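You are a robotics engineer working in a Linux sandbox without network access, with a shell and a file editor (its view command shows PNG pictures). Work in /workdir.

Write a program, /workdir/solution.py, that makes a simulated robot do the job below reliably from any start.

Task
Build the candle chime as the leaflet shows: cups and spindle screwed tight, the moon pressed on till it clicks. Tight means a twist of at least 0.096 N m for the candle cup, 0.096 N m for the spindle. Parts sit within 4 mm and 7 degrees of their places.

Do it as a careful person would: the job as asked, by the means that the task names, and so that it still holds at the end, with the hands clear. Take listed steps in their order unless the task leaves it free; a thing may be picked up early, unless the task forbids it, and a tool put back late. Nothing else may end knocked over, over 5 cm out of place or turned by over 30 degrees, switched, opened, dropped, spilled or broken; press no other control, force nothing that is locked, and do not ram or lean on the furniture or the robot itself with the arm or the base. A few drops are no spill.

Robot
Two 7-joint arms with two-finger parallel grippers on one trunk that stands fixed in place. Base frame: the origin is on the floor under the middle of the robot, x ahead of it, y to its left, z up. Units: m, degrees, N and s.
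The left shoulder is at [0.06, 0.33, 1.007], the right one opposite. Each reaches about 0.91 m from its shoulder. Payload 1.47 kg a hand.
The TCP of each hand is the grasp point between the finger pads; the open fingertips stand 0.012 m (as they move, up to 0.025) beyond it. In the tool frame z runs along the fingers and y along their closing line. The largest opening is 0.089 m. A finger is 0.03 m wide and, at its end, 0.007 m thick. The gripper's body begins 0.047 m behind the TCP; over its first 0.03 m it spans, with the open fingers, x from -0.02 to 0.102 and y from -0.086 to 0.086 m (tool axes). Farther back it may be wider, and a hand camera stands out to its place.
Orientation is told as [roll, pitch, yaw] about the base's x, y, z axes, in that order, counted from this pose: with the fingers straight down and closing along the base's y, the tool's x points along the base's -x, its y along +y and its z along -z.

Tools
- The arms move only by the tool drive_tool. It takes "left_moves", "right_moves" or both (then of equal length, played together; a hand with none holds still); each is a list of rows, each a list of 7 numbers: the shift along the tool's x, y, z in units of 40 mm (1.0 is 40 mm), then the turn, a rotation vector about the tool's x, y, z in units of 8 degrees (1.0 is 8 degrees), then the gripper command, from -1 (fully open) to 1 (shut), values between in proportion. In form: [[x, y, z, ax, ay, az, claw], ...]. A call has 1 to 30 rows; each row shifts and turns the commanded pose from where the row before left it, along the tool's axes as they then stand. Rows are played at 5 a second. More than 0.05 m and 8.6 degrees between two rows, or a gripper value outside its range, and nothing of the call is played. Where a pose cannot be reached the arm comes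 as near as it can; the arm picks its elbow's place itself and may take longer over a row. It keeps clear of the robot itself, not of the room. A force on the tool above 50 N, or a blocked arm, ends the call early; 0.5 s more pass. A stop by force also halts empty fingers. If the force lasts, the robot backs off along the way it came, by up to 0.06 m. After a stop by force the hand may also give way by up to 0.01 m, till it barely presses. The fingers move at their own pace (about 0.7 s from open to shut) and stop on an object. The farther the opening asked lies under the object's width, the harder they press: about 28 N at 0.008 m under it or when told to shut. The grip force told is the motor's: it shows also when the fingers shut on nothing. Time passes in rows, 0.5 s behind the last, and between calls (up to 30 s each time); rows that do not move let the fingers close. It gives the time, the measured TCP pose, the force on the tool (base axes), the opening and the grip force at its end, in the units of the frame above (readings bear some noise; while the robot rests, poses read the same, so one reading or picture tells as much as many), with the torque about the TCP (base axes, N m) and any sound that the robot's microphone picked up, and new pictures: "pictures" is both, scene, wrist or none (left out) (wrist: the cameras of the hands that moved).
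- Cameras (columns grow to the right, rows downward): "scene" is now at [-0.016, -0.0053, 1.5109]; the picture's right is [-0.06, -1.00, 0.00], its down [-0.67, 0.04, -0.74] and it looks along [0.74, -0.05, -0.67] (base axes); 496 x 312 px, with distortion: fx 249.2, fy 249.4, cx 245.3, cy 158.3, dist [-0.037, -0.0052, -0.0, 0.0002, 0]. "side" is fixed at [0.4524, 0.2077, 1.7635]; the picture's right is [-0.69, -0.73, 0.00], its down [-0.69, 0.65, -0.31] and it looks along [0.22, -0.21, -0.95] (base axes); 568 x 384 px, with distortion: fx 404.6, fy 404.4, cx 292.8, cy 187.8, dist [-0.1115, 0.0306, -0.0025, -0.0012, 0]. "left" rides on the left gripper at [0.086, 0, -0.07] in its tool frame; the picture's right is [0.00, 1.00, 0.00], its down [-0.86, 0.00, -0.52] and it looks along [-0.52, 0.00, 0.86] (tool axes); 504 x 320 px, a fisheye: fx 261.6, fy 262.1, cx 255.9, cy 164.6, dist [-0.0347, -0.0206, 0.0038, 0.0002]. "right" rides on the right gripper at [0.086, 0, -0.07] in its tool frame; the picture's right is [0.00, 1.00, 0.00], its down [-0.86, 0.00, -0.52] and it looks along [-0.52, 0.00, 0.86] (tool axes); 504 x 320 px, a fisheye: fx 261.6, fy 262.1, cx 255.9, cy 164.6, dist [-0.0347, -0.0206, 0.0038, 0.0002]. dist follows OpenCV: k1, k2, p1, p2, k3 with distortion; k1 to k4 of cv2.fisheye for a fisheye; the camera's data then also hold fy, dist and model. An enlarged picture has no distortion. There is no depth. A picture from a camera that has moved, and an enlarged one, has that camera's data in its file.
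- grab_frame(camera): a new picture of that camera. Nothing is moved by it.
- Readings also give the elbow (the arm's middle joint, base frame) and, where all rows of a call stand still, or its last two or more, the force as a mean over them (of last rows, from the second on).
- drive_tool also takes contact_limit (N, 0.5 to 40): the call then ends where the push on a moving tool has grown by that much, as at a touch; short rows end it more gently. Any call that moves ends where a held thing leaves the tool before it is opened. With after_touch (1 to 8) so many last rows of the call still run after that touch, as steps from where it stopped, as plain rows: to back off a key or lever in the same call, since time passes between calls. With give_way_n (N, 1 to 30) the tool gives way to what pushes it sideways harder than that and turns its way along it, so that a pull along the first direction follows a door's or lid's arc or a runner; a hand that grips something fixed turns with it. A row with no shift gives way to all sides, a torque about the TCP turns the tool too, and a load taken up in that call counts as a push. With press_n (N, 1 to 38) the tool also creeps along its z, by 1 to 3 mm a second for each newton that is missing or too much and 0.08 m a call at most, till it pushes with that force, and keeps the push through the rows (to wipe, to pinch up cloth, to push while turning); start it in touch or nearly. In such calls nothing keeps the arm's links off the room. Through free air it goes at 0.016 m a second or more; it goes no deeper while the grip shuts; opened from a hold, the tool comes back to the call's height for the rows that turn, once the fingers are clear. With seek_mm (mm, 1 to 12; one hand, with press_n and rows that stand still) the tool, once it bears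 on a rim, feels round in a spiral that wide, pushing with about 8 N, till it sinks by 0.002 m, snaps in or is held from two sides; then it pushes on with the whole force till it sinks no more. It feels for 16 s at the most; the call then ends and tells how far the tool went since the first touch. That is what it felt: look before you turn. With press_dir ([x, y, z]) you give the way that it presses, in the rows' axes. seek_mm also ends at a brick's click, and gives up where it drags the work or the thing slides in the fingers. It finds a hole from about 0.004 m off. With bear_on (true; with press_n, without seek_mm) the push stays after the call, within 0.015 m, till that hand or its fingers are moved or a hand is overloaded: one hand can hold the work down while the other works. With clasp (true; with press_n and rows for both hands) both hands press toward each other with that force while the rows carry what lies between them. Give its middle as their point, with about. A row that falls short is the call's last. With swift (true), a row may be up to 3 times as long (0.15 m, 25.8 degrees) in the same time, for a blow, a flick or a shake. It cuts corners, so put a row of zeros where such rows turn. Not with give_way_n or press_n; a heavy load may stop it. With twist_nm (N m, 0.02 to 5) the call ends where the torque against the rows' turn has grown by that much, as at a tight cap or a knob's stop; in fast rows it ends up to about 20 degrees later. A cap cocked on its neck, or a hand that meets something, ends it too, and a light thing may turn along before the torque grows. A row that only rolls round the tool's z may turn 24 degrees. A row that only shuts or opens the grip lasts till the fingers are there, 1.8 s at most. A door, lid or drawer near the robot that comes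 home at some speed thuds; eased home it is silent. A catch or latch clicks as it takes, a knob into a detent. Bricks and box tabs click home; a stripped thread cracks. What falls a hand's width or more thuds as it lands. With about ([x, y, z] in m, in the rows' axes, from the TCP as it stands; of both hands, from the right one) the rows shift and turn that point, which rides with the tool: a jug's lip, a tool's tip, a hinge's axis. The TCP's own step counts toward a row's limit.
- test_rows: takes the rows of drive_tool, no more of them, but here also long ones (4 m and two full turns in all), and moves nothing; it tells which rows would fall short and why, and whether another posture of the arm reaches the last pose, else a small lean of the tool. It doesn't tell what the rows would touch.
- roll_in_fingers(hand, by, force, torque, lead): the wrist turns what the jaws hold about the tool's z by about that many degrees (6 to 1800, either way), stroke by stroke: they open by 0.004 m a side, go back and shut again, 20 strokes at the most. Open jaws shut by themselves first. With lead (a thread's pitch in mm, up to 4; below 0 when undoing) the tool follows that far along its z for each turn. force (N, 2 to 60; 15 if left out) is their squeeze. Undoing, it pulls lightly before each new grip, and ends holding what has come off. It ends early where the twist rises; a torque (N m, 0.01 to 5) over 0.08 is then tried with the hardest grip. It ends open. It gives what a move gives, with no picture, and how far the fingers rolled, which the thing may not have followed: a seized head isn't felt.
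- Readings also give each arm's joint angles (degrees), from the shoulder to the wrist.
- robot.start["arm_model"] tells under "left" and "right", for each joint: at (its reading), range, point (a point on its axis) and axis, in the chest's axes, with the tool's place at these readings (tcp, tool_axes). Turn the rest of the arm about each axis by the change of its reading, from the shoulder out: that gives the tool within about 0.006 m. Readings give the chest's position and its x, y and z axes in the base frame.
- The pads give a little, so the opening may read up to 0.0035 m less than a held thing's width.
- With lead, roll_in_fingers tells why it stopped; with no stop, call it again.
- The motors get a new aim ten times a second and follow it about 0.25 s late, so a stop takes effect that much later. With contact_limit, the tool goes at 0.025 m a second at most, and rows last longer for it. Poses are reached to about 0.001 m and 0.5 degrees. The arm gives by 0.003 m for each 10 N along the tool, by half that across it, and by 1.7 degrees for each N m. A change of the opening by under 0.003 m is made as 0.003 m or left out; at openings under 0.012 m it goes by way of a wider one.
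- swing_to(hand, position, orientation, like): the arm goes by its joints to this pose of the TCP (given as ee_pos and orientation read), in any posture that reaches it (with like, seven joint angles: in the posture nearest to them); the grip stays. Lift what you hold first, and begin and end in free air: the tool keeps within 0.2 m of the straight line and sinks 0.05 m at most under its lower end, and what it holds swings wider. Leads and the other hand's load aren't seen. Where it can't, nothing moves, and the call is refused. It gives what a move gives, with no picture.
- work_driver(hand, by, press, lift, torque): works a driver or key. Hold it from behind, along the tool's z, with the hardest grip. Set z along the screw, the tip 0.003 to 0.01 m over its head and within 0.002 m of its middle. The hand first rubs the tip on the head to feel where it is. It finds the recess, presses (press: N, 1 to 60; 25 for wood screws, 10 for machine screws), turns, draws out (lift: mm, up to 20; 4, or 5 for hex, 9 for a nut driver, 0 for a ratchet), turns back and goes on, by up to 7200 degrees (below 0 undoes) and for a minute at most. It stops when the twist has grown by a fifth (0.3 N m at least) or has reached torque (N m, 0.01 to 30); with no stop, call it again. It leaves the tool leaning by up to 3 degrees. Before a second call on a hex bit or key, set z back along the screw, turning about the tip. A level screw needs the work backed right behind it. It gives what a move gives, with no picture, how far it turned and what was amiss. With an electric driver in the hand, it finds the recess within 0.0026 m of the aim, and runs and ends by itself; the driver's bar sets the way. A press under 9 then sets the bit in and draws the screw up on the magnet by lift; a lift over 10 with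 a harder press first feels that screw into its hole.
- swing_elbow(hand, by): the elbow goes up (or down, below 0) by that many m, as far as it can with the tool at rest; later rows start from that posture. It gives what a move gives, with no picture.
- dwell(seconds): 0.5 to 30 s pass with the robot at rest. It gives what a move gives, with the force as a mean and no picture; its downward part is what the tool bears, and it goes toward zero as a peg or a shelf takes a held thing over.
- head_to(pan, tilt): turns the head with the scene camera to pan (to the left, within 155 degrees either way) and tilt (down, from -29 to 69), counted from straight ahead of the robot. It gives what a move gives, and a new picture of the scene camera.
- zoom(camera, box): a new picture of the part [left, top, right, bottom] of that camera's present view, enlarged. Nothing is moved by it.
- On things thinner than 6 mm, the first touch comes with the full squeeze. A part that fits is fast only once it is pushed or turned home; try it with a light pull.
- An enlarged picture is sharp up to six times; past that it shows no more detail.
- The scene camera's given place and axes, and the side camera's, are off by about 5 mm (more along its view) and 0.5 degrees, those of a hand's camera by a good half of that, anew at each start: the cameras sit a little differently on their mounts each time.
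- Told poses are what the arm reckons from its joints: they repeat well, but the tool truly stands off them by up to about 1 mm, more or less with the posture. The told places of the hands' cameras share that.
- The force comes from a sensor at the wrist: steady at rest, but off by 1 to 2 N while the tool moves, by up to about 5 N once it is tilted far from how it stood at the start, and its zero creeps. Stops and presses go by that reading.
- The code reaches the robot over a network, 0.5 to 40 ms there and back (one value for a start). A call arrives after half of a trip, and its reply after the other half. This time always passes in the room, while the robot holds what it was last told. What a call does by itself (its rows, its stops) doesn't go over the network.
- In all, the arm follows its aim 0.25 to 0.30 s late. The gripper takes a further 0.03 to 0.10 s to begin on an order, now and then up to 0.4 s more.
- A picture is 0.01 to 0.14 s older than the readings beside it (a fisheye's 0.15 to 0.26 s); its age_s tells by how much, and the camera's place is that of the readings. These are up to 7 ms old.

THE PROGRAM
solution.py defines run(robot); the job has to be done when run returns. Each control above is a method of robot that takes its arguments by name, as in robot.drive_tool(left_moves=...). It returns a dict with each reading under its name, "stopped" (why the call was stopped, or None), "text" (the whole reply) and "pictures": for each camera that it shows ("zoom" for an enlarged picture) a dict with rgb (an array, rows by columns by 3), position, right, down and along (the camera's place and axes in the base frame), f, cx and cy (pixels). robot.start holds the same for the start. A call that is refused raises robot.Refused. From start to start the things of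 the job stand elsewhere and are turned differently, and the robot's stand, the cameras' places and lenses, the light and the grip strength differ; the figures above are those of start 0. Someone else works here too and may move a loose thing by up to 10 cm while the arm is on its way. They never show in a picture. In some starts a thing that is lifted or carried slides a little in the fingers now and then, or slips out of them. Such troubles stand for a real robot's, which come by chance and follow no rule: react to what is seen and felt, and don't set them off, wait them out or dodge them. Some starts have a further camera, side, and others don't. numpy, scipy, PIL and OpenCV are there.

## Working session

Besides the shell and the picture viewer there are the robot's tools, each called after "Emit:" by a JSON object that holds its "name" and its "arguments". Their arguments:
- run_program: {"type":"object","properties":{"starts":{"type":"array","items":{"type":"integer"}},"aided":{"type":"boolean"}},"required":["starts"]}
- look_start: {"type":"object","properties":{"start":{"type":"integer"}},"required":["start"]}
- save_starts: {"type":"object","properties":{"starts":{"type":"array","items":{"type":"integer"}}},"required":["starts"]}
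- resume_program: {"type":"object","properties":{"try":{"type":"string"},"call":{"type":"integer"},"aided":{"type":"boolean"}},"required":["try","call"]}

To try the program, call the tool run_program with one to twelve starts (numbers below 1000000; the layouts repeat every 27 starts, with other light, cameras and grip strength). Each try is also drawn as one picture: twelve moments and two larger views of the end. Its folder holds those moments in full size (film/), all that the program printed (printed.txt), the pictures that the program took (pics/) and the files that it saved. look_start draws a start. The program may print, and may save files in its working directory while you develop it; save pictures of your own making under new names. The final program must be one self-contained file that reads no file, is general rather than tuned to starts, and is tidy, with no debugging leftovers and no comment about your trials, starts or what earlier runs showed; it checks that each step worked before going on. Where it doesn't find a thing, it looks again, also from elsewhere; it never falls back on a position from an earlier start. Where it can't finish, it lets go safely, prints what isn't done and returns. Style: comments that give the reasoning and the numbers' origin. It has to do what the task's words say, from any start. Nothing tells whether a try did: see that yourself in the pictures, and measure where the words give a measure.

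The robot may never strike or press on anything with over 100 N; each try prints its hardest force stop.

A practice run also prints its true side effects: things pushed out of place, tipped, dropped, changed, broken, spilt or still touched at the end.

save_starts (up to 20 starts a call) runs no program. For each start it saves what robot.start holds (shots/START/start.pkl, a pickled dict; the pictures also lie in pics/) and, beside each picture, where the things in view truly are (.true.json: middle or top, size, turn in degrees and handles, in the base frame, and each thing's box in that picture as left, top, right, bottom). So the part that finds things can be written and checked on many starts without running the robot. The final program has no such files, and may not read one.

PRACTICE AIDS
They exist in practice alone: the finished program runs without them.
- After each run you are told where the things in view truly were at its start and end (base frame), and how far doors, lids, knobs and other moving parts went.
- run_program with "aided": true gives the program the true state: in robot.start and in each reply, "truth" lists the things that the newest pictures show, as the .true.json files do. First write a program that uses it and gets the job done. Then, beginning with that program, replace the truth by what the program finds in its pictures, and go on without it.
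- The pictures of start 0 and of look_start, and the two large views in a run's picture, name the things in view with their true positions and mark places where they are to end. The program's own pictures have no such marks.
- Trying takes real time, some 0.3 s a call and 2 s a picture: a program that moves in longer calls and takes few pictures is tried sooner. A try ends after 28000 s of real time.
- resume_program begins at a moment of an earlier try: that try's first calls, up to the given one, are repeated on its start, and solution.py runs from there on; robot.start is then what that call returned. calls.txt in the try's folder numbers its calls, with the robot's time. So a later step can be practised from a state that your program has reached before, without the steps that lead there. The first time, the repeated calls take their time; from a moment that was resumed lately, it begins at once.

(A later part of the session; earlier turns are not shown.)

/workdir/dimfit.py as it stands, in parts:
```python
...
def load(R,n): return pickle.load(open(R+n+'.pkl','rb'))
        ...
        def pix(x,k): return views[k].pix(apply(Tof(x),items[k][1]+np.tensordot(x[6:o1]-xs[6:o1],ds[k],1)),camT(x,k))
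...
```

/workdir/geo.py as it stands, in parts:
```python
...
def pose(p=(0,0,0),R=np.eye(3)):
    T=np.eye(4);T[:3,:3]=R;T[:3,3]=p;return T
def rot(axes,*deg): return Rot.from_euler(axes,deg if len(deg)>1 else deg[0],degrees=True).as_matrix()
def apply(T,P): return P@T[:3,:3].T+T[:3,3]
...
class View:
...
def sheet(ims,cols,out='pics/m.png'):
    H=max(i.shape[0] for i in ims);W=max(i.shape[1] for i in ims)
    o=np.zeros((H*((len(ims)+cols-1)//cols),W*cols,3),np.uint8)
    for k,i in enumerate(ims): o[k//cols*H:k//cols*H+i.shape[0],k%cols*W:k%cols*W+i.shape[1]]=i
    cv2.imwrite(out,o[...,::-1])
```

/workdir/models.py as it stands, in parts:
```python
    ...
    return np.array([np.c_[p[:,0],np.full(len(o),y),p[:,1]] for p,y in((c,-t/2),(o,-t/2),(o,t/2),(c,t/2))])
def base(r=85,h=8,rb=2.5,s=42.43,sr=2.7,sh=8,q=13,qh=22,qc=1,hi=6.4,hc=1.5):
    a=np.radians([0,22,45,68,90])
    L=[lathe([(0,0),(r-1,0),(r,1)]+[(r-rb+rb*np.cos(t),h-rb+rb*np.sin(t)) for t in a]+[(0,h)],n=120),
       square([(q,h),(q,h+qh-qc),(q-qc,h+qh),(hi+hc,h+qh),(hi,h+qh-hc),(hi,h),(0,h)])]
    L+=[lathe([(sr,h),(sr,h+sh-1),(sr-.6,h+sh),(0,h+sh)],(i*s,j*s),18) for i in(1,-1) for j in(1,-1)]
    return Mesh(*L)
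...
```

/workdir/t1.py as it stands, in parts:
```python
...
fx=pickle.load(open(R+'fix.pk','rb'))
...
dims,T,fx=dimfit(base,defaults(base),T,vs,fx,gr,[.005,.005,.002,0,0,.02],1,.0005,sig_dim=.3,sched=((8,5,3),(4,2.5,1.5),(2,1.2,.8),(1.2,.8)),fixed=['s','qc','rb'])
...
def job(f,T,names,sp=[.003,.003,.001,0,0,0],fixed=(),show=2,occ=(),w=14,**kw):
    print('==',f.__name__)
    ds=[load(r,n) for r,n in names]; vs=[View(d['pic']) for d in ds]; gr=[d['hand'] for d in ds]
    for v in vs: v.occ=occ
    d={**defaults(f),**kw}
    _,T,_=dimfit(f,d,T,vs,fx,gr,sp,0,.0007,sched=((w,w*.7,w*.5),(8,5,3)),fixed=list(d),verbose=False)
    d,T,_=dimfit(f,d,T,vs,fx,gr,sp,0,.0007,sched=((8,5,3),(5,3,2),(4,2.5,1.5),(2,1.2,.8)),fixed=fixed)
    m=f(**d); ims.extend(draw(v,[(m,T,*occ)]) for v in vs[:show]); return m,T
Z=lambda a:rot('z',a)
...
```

View /workdir/pics/m.png

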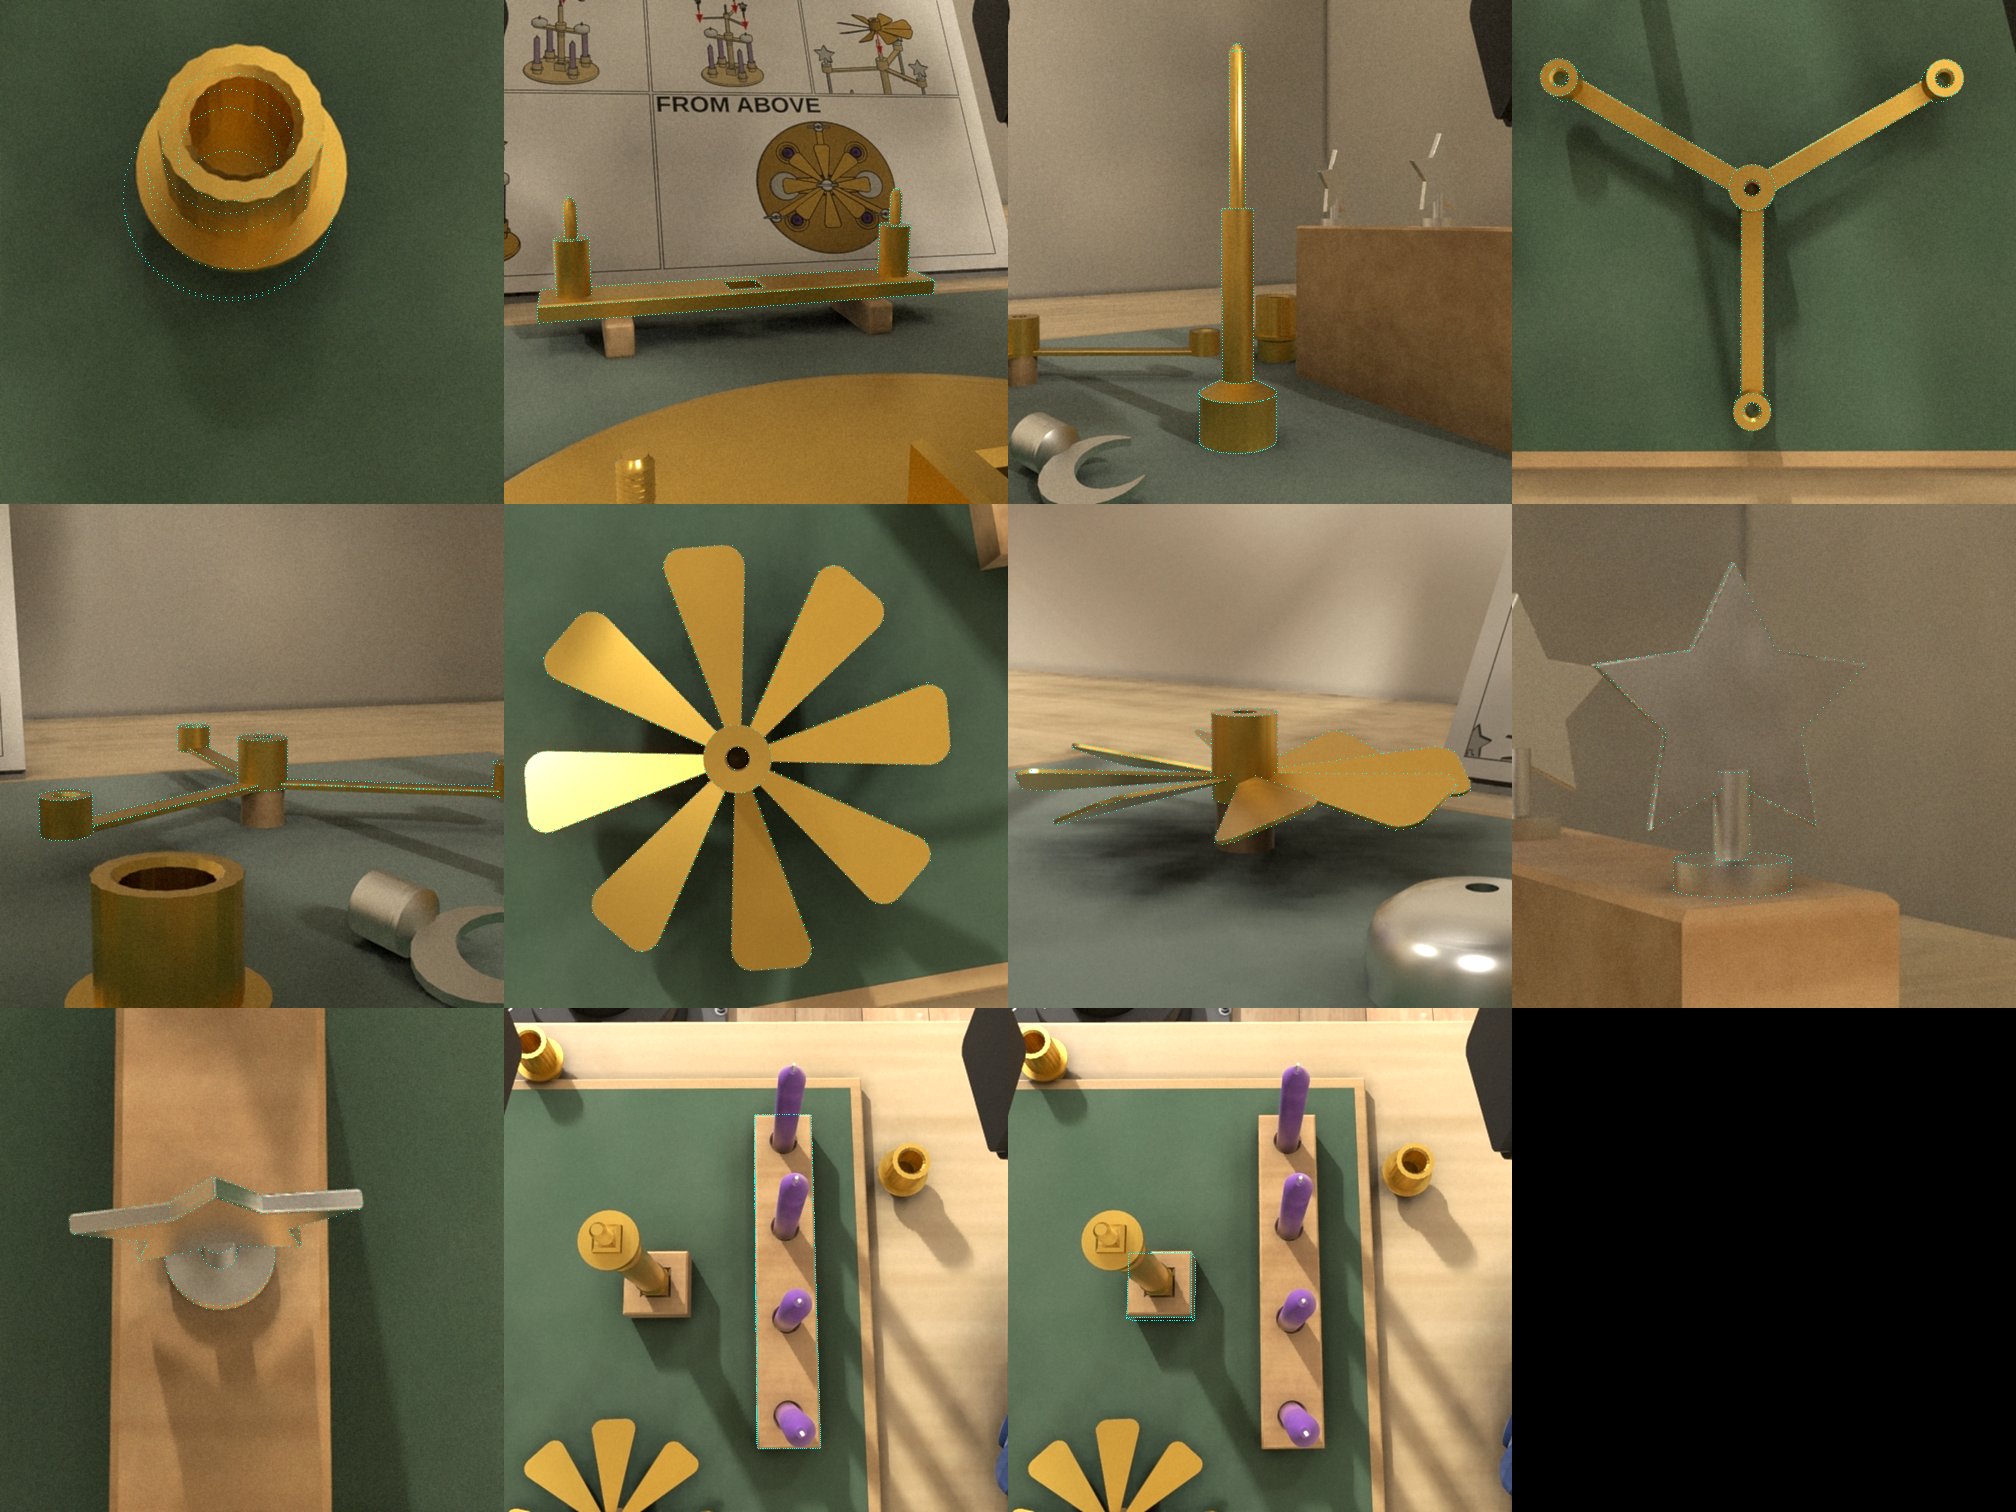

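```bash
cd /workdir; sed -i 's/rb=2.5,s=42.43/rb=2.5,s=43/' models.py; cat > t3.py <<'E'
from t1 import *
ims.clear()
job(cup,pose([.622,-.187,.749]),[(R2,'cup_top'),(R2,'spindle_top')],[.005,.005,.001,0,0,0],show=1,w=14,fixed=['rf','z1','z2','z3','h'],z1=9.5,z2=11.5,z3=13)
job(bar,pose([.837,-.04,.759],Z(-90)),[(R,'bar_side'),(R2,'bar_top')],[.003,.003,.001,0,0,.02],d=52,t=4.5,ph=21.2,show=0,w=8)
job(spindle,pose([.652,-.30,.749]),[(R,'spindle_side'),(R2,'spindle_top'),(R2,'strk_top'),(R2,'strk_side')],[.002,.002,.0005,0,0,0],show=0,R=12,z1=15,z2=19,r=4.8,z3=72,h=122)
job(carrier,pose([.782-.0195,-.255,.761],Z(-90)),[(R2,'carrier_top'),(R,'carrier_side'),(R2,'spindle_top')],[.003,.003,.001,0,0,.02],er=6.5,eh=10,hr=8,show=0,a0=0,a1=2,aw=4,fixed=['a0'])
job(vane,pose([.792,.2,.761]),[(R2,'vane_top'),(R,'vane_side'),(R,'column_side')][:2],[.003,.003,.001,0,0,.02],fixed=['z0'],show=0,pitch=22,h=21)
job(column,pose([.667,.22,.751]),[(R,'column_side'),(R,'coltop_side'),(R2,'rack_top'),(R2,'rack_side')],[.003,.003,.001,0,0,.02],fixed=['h'],show=0)
job(candle,pose([.587,.29,.751]),[(R,'candle_side'),(R2,'rack_side')],[.003,.003,.0002,0,0,0],show=0,z1=87,z2=95,h=100)
Rm=Z(25)@rot('y',-90-8)@Z(90)
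for Rm in (Z(25)@rot('y',-90-8)@Z(-90),):
  m,T=job(moon,pose([.6624,-.2405,.757],Rm),[(R2,'moon_top'),(R2,'spindle_top'),(R,'carrier_side'),(R,'spindle_side'),(R2,'strk_top')],[.003,.003,.001,.1,.1,.1],show=3,w=16,ro=14,cz=30,ri=10.5)
  print(T)
for n in ['grip30_89','grip30_12','grip120_89','grip120_12']:
    v=View(load(R2,n)['pic'],fx['left']); phi=int(n[4:].split('_')[0])
    Tt=pose([.5483,-.0695,.9587],Z(phi)@np.diag([1,-1,-1]))
    g=(np.arange(504)-252)*.0005; z=(np.arange(504)-400)*.0005
    P=np.zeros((504,504,3)); P[...,2]=z[:,None]; P[...,0 if phi==30 else 1]=g[None,:]
    im=cv2.remap(np.clip(v.rgb*1.6,0,255).astype(np.uint8),v.pix(apply(Tt,P)).astype(np.float32),None,cv2.INTER_LINEAR)
    im[0::40,::2]=(0,255,255);im[::2,12::40]=(0,255,255);im[400,:]=(255,0,0);im[:,252]=(255,0,0)
    ims.append(im); print(apply(np.linalg.inv(Tt),v.T[:3,3]))
sheet(ims,4)
E
time python3 t3.py | grep -v -e topology -e 'view off'
```

```text
score 0.75 pos [ 0.6923 -0.0396  0.7491] rot [0.09 0.   0.  ] {'r': 84.86, 'h': 8.24, 'rb': 2.5, 's': 43.0, 'sr': 2.65, 'sh': 7.65, 'q': 13.03, 'qh': 22.0, 'qc': 1.0, 'hi': 6.34, 'hc': 1.55}
{'left': array([-1.79,  2.75,  4.03,  0.36, -0.2 ,  0.01]), 'right': array([-2.88, -0.09, -5.88,  0.22, -0.09, -0.05])}
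== cup
score 0.77 pos [ 0.6239 -0.1866  0.7494] rot [0. 0. 0.] {'rf': 9.5, 'z1': 9.5, 'z2': 11.5, 'z3': 13.0, 'R': 14.56, 'rb': 10.6, 'h': 31.0, 'rc': 7.88, 'ri': 6.67, 'c': 1.37, 'fl': 13.18}
== bar
score 0.79 pos [ 0.8376 -0.0392  0.7597] rot [-89.95   0.     0.  ] {'L': 62.06, 'W': 10.05, 't': 4.52, 'k': 5.31, 'd': 52.01, 'pr': 5.0, 'ph': 21.96, 'r': 1.87, 'h': 33.99, 'c': 2.4}
== spindle
score 0.83 pos [ 0.6523 -0.2992  0.7495] rot [0. 0. 0.] {'R': 12.11, 'z1': 14.88, 'z2': 18.87, 'r': 4.85, 'z3': 72.03, 'rp': 2.43, 'h': 122.18, 'c': 2.35}
== carrier
score 0.83 pos [ 0.7622 -0.2543  0.7621] rot [-89.94   0.     0.  ] {'hr': 7.95, 'h': 15.65, 'hi': 2.64, 'd': 78.04, 'er': 6.54, 'eh': 9.84, 'ei': 2.84, 'ec': 3.34, 'aw': 4.05, 'a0': 0.0, 'a1': 1.58}
== vane
score 0.80 pos [0.7918 0.199  0.7611] rot [0.03 0.   0.  ] {'hr': 8.0, 'h': 21.02, 'hi': 2.65, 'w0': 2.12, 'w1': 11.14, 'r1': 50.06, 'L': 54.08, 'w2': 7.91, 'bz': 5.48, 'pitch': 21.69, 'z0': 0.0}
== column
score 0.69 pos [0.6672 0.2193 0.7522] rot [-0.01  0.    0.  ] {'t': 6.2, 'th': 22.0, 'r': 7.5, 'z1': 113.58, 'z2': 116.56, 'z3': 119.61, 'R': 10.99, 'k': 4.97, 'kz': 124.06, 'sr': 2.69, 'h': 135.0}
== candle
score 0.64 pos [0.5868 0.2894 0.751 ] rot [0. 0. 0.] {'r': 6.19, 'z1': 87.89, 'z2': 95.07, 'rt': 2.01, 'h': 100.0}
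== moon
score 0.62 pos [ 0.6622 -0.2398  0.7576] rot [-69.56 -11.48  94.89] {'hr': 7.0, 'h': 12.19, 'nz': 15.12, 'nr': 1.6, 'cz': 28.08, 'ro': 13.9, 'cx': -0.22, 'ri': 9.12, 'ix': 6.02, 't': 0.04, 'hi': 3.53}
[[ 0.3422 -0.1492 -0.9277  0.6622]
 [-0.9183  0.156  -0.3638 -0.2398]
 [ 0.199   0.9764 -0.0836  0.7576]
 [ 0.      0.      0.      1.    ]]
[-0.0023 -0.296  -0.0576]
[-0.0023 -0.2963 -0.0575]
[ 0.2963 -0.0023 -0.0575]
[ 0.2963 -0.0023 -0.0575]
real	0m2.508s
user	0m4.724s
sys	0m0.106s
```

View /workdir/pics/m.png

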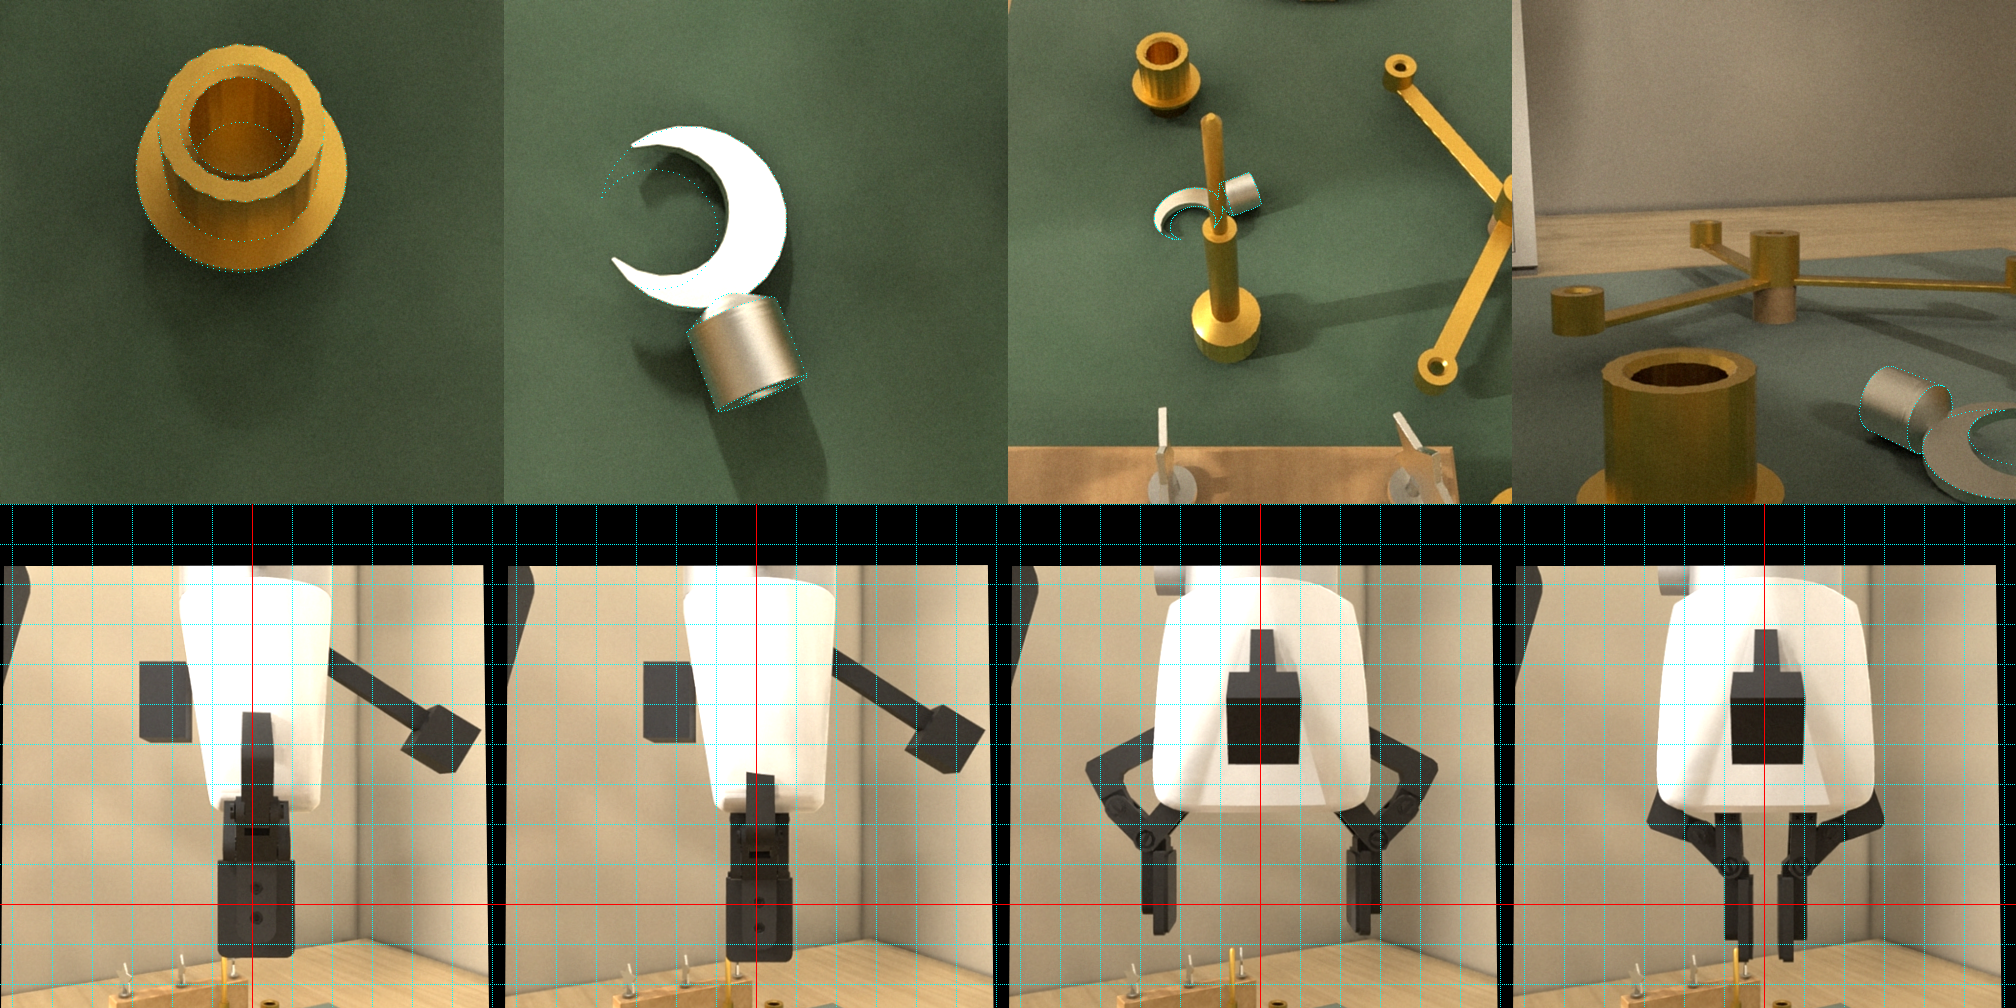

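```bash
cd /workdir && ls -la && cat lib1.py
```

```text
total 92
drwxr-xr-x  6 agent agent 4096 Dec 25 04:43 .
drwxr-xr-x 22 root  root  4096 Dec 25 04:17 ..
-rw-r--r--  1 agent agent 2298 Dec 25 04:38 dimfit.py
-rw-r--r--  1 agent agent 1349 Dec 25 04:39 ex.py
-rw-r--r--  1 agent agent 6326 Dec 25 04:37 geo.py
-rw-r--r--  1 agent agent 2806 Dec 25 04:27 lib0.py
-rw-r--r--  1 agent agent 6268 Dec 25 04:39 lib1.py
-rw-r--r--  1 agent agent  269 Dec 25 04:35 m180.py
-rw-r--r--  1 agent agent 3644 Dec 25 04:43 models.py
-rw-r--r--  1 agent agent  453 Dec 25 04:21 mont.py
drwxr-xr-x  2 agent agent 4096 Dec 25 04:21 pics
drwxr-xr-x 21 agent agent 4096 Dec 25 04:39 runs
drwxr-xr-x 16 agent agent 4096 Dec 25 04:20 shots
-rw-r--r--  1 agent agent  530 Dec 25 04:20 showtruth.py
-rw-r--r--  1 agent agent 7617 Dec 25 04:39 solution.py
drwxr-xr-x  3 agent agent 4096 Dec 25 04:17 start0
-rw-r--r--  1 agent agent 1965 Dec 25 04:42 t1.py
-rw-r--r--  1 agent agent 1706 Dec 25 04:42 t2.py
-rw-r--r--  1 agent agent 2000 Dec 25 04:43 t3.py
import numpy as np, cv2, time, pickle
from scipy.spatial.transform import Rotation as Rot
from PIL import Image
np.set_printoptions(precision=4,suppress=True,linewidth=150)
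D=np.diag([1.,-1,-1]); R0=np.diag([-1.,1,-1])
SH={'left':np.array([.06,.33,1.007]),'right':np.array([.06,-.33,1.007])}
def ori(rpy): return Rot.from_euler('xyz',rpy,degrees=True).as_matrix()@R0
def tool(phi,th=0,rho=0): return Rot.from_euler('ZYX',[phi,-th,rho],degrees=True).as_matrix()@D
def angles(R):
    a=Rot.from_matrix(R@D).as_euler('ZYX',degrees=True); a[1]*=-1; return a
def az(h,p): d=p-SH[h]; return np.degrees(np.arctan2(d[1],d[0]))
def wrap(a): return (a+180)%360-180
def reach(h,p,R):
    z=R[:,2]; d=p-.247*z-SH[h]; a=d@z; r=np.linalg.norm(d-a*z)
    return np.hypot(a,r-.076)
def project(c,P):
    P=np.atleast_2d(np.array(P,float))-c['position']
    q=np.stack([P@c['right'],P@c['down'],P@c['along']],1)
    K=np.array([[c['f'],0,c['cx']],[0,c.get('fy',c['f']),c['cy']],[0,0,1.]])
    m=c.get('model')
    if m=='fisheye':
        return cv2.fisheye.projectPoints(q[None],np.zeros(3),np.zeros(3),K,np.array(c['dist'],float))[0][0]
    d=np.array(c['dist'],float) if m else np.zeros(5)
    return cv2.projectPoints(q,np.zeros(3),np.zeros(3),K,d)[0][:,0]
CAMP=np.array([0.086,0,-0.07]);CAMA=np.array([-0.5164,0,0.8564])
class H:
    def __init__(s,robot,h):
        s.r=robot;s.h=h;s.last=robot.start;s.sync()
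        s.w=0.089 if s.last[h+'_width']>0.085 else 0
        s.c0=robot.start['pictures'].get(h)
    def meas(s): return np.array(s.last[s.h+'_ee_pos']),ori(s.last[s.h+'_orientation'])
    def sync(s): s.p,s.R=s.meas()
    def g(s): return float(np.clip(1-2*s.w/.089,-1,1))
    def play(s,poses,still=0,**k):
        rows=[]
        for p,R in poses:
            rows.append([*map(float,s.R.T@(p-s.p)/.04),*map(float,np.degrees(Rot.from_matrix(s.R.T@R).as_rotvec())/8),s.g()])
            s.p,s.R=p,R
        rows+=[[0,0,0,0,0,0,s.g()]]*still
        for i in range(0,len(rows),30):
            s.last=s.r.drive_tool(**{s.h+'_moves':rows[i:i+30]},**k)
            if s.last['stopped']: break
        if s.last['stopped'] or 'press_n' in k: s.sync()
        if np.linalg.norm(s.meas()[0]-s.p)>.003: print('OFF',s.h,s.p,s.meas()[0],s.last['stopped']); s.sync()
        return s.last
    def go(s,p,R=None,step=.035,still=0,**k):
        p=np.array(p,float); R=s.R if R is None else R
        a0,a1=angles(s.R),angles(R)
        z0,z1=az(s.h,s.p),az(s.h,p)
        j7=s.last[s.h+'_joint angles'][6]*(1 if s.h=='right' else -1)
        a0[0]=z0-j7+wrap(a0[0]-z0+j7); a1[0]=z1+wrap(a1[0]-z1)
        n=max(1,int(np.ceil(max(np.linalg.norm(p-s.p)/step,np.linalg.norm(a1-a0)/7.5))))
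        return s.play([(s.p+(p-s.p)*t,tool(*(a0+(a1-a0)*t))) for t in np.arange(1,n+1)/n],still,**k)
    def grip(s,w,n=2): s.w=w; return s.play([],n)
    def view(s,P,dist,R,via=None):
        p=np.array(P)-R@(CAMP+CAMA*dist)
        if reach(s.h,p,R)>.64: print('REACH',p,reach(s.h,p,R))
        if via: 
            s.go([*s.p[:2],max(via,s.p[2])]); s.go([*p[:2],max(via,p[2])],R)
        s.go(p,R,still=4)
    def cam(s):
        p,R=s.meas(); c=dict(s.c0)
        c.update(position=p+R@CAMP,right=R[:,1],along=R@CAMA,down=R@np.cross(CAMA,[0,1,0])); return c
    def zoom(s,P,rad,name):
        c=s.cam(); u,v=project(c,P)[0]
        half=max(42,rad/np.linalg.norm(P-c['position'])*261)
        u=np.clip(u,half,504-half);v=np.clip(v,min(half,160),320-min(half,160))
        z=s.r.zoom(camera=s.h,box=[int(u-half),int(max(0,v-half)),int(u+half),int(min(320,v+half))])
        p=z['pictures']['zoom']; z=s.last
        Image.fromarray(p['rgb']).save(name+'.png')
        pickle.dump({'pic':p,'pos':z[s.h+'_ee_pos'],'ori':z[s.h+'_orientation'],'hand':s.h,'width':z[s.h+'_width'],'joints':z[s.h+'_joint angles']},open(name+'.pkl','wb'))
    def shot(s,P,rad,dist,phi,th,name,via=None):
        s.view(P,dist,tool(phi,th),via); s.zoom(np.array(P),rad,name)
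    def say(s,tag=''):
        l=s.last;h=s.h
        print(tag,'t',l['t'],'p',l[h+'_ee_pos'],'a',angles(s.meas()[1]).round(1),'F',l[h+'_force'],'T',l[h+'_torque'],'w',l[h+'_width'],l[h+'_gripper_force'],l['stopped'] or '',{k:v for k,v in l.items() if 'sound' in k or 'hear' in k} or '')
class Kin:
    def __init__(s,start,h):
        m=start['arm_model'][h]; s.h=h
        s.at=np.radians(m['at']); s.pt=np.array(m['point'])+start['chest position']; ax=np.array(m['axis']); s.ax=ax/np.linalg.norm(ax,axis=1)[:,None]
        s.K=np.array([np.cross(np.eye(3),a) for a in s.ax]); s.K2=s.K@s.K
        s.p=np.array(m['tcp'])+start['chest position']; s.R=Rot.from_matrix(np.array(m['tool_axes']).T).as_matrix()
        s.lim=np.radians(m['range']); s.side=1 if h=='right' else -1
    def fk(s,q):
        d=q-s.at; E=np.eye(3)+np.sin(d)[:,None,None]*s.K+(1-np.cos(d))[:,None,None]*s.K2
        R=np.eye(3);t=np.zeros(3);P=np.zeros((7,3));A=np.zeros((7,3))
        for i in range(7):
            P[i]=R@s.pt[i]+t;A[i]=R@s.ax[i];R=R@E[i];t=P[i]-R@s.pt[i]
        return R@s.p+t,R@s.R,P,A
    def ik(s,p,R):
        z=az(s.h,p-.247*R[:,2]); phi=angles(R)[0]
        home=np.radians([s.side*z,25,0,90,0,60,s.side*wrap(z-phi)]); q=home.copy()
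        pull=np.array([0,0,1,0,.3,0,0])
        for it in range(40):
            pp,RR,P,A=s.fk(q); e=np.r_[p-pp,.3*Rot.from_matrix(R@RR.T).as_rotvec()]
            J=np.r_[np.cross(A,pp-P).T,.3*A.T]; Ji=J.T@np.linalg.inv(J@J.T+1e-4*np.eye(6))
            dq=Ji@e+(it<25)*.5*(np.eye(7)-Ji@J)@(-pull*q)
            q=np.clip(q+dq*min(1,.4/np.abs(dq).max()),*s.lim.T)
        return np.degrees(q),np.linalg.norm(e)
def swing(s,p,R):
    if not hasattr(s,'k'): s.k=Kin(s.r.start,s.h)
    p=np.array(p,float); q,e=s.k.ik(p,R); t0=s.last['t']
    s.last=s.r.swing_to(hand=s.h,position=list(map(float,p)),orientation=list(map(float,Rot.from_matrix(R@R0).as_euler('xyz',degrees=True))),like=list(map(float,q)))
    s.p,s.R=p,R
    print('swing',q.round(0),'%.4f'%e,s.last[s.h+'_joint angles'],(s.meas()[0]-p).round(4),s.last['stopped'],round(s.last['t']-t0,1))
H.swing=swing
def shot2(s,P,rad,dist,phi,th,name,z=1.0):
    R=tool(phi,th); p=np.array(P)-R@(CAMP+CAMA*dist)
    if s.p[2]<z-.01: s.go([*s.p[:2],z])
    s.swing([*p[:2],max(z,p[2])],R); s.go(p,still=4); s.zoom(np.array(P),rad,name)
H.shot2=shot2
```

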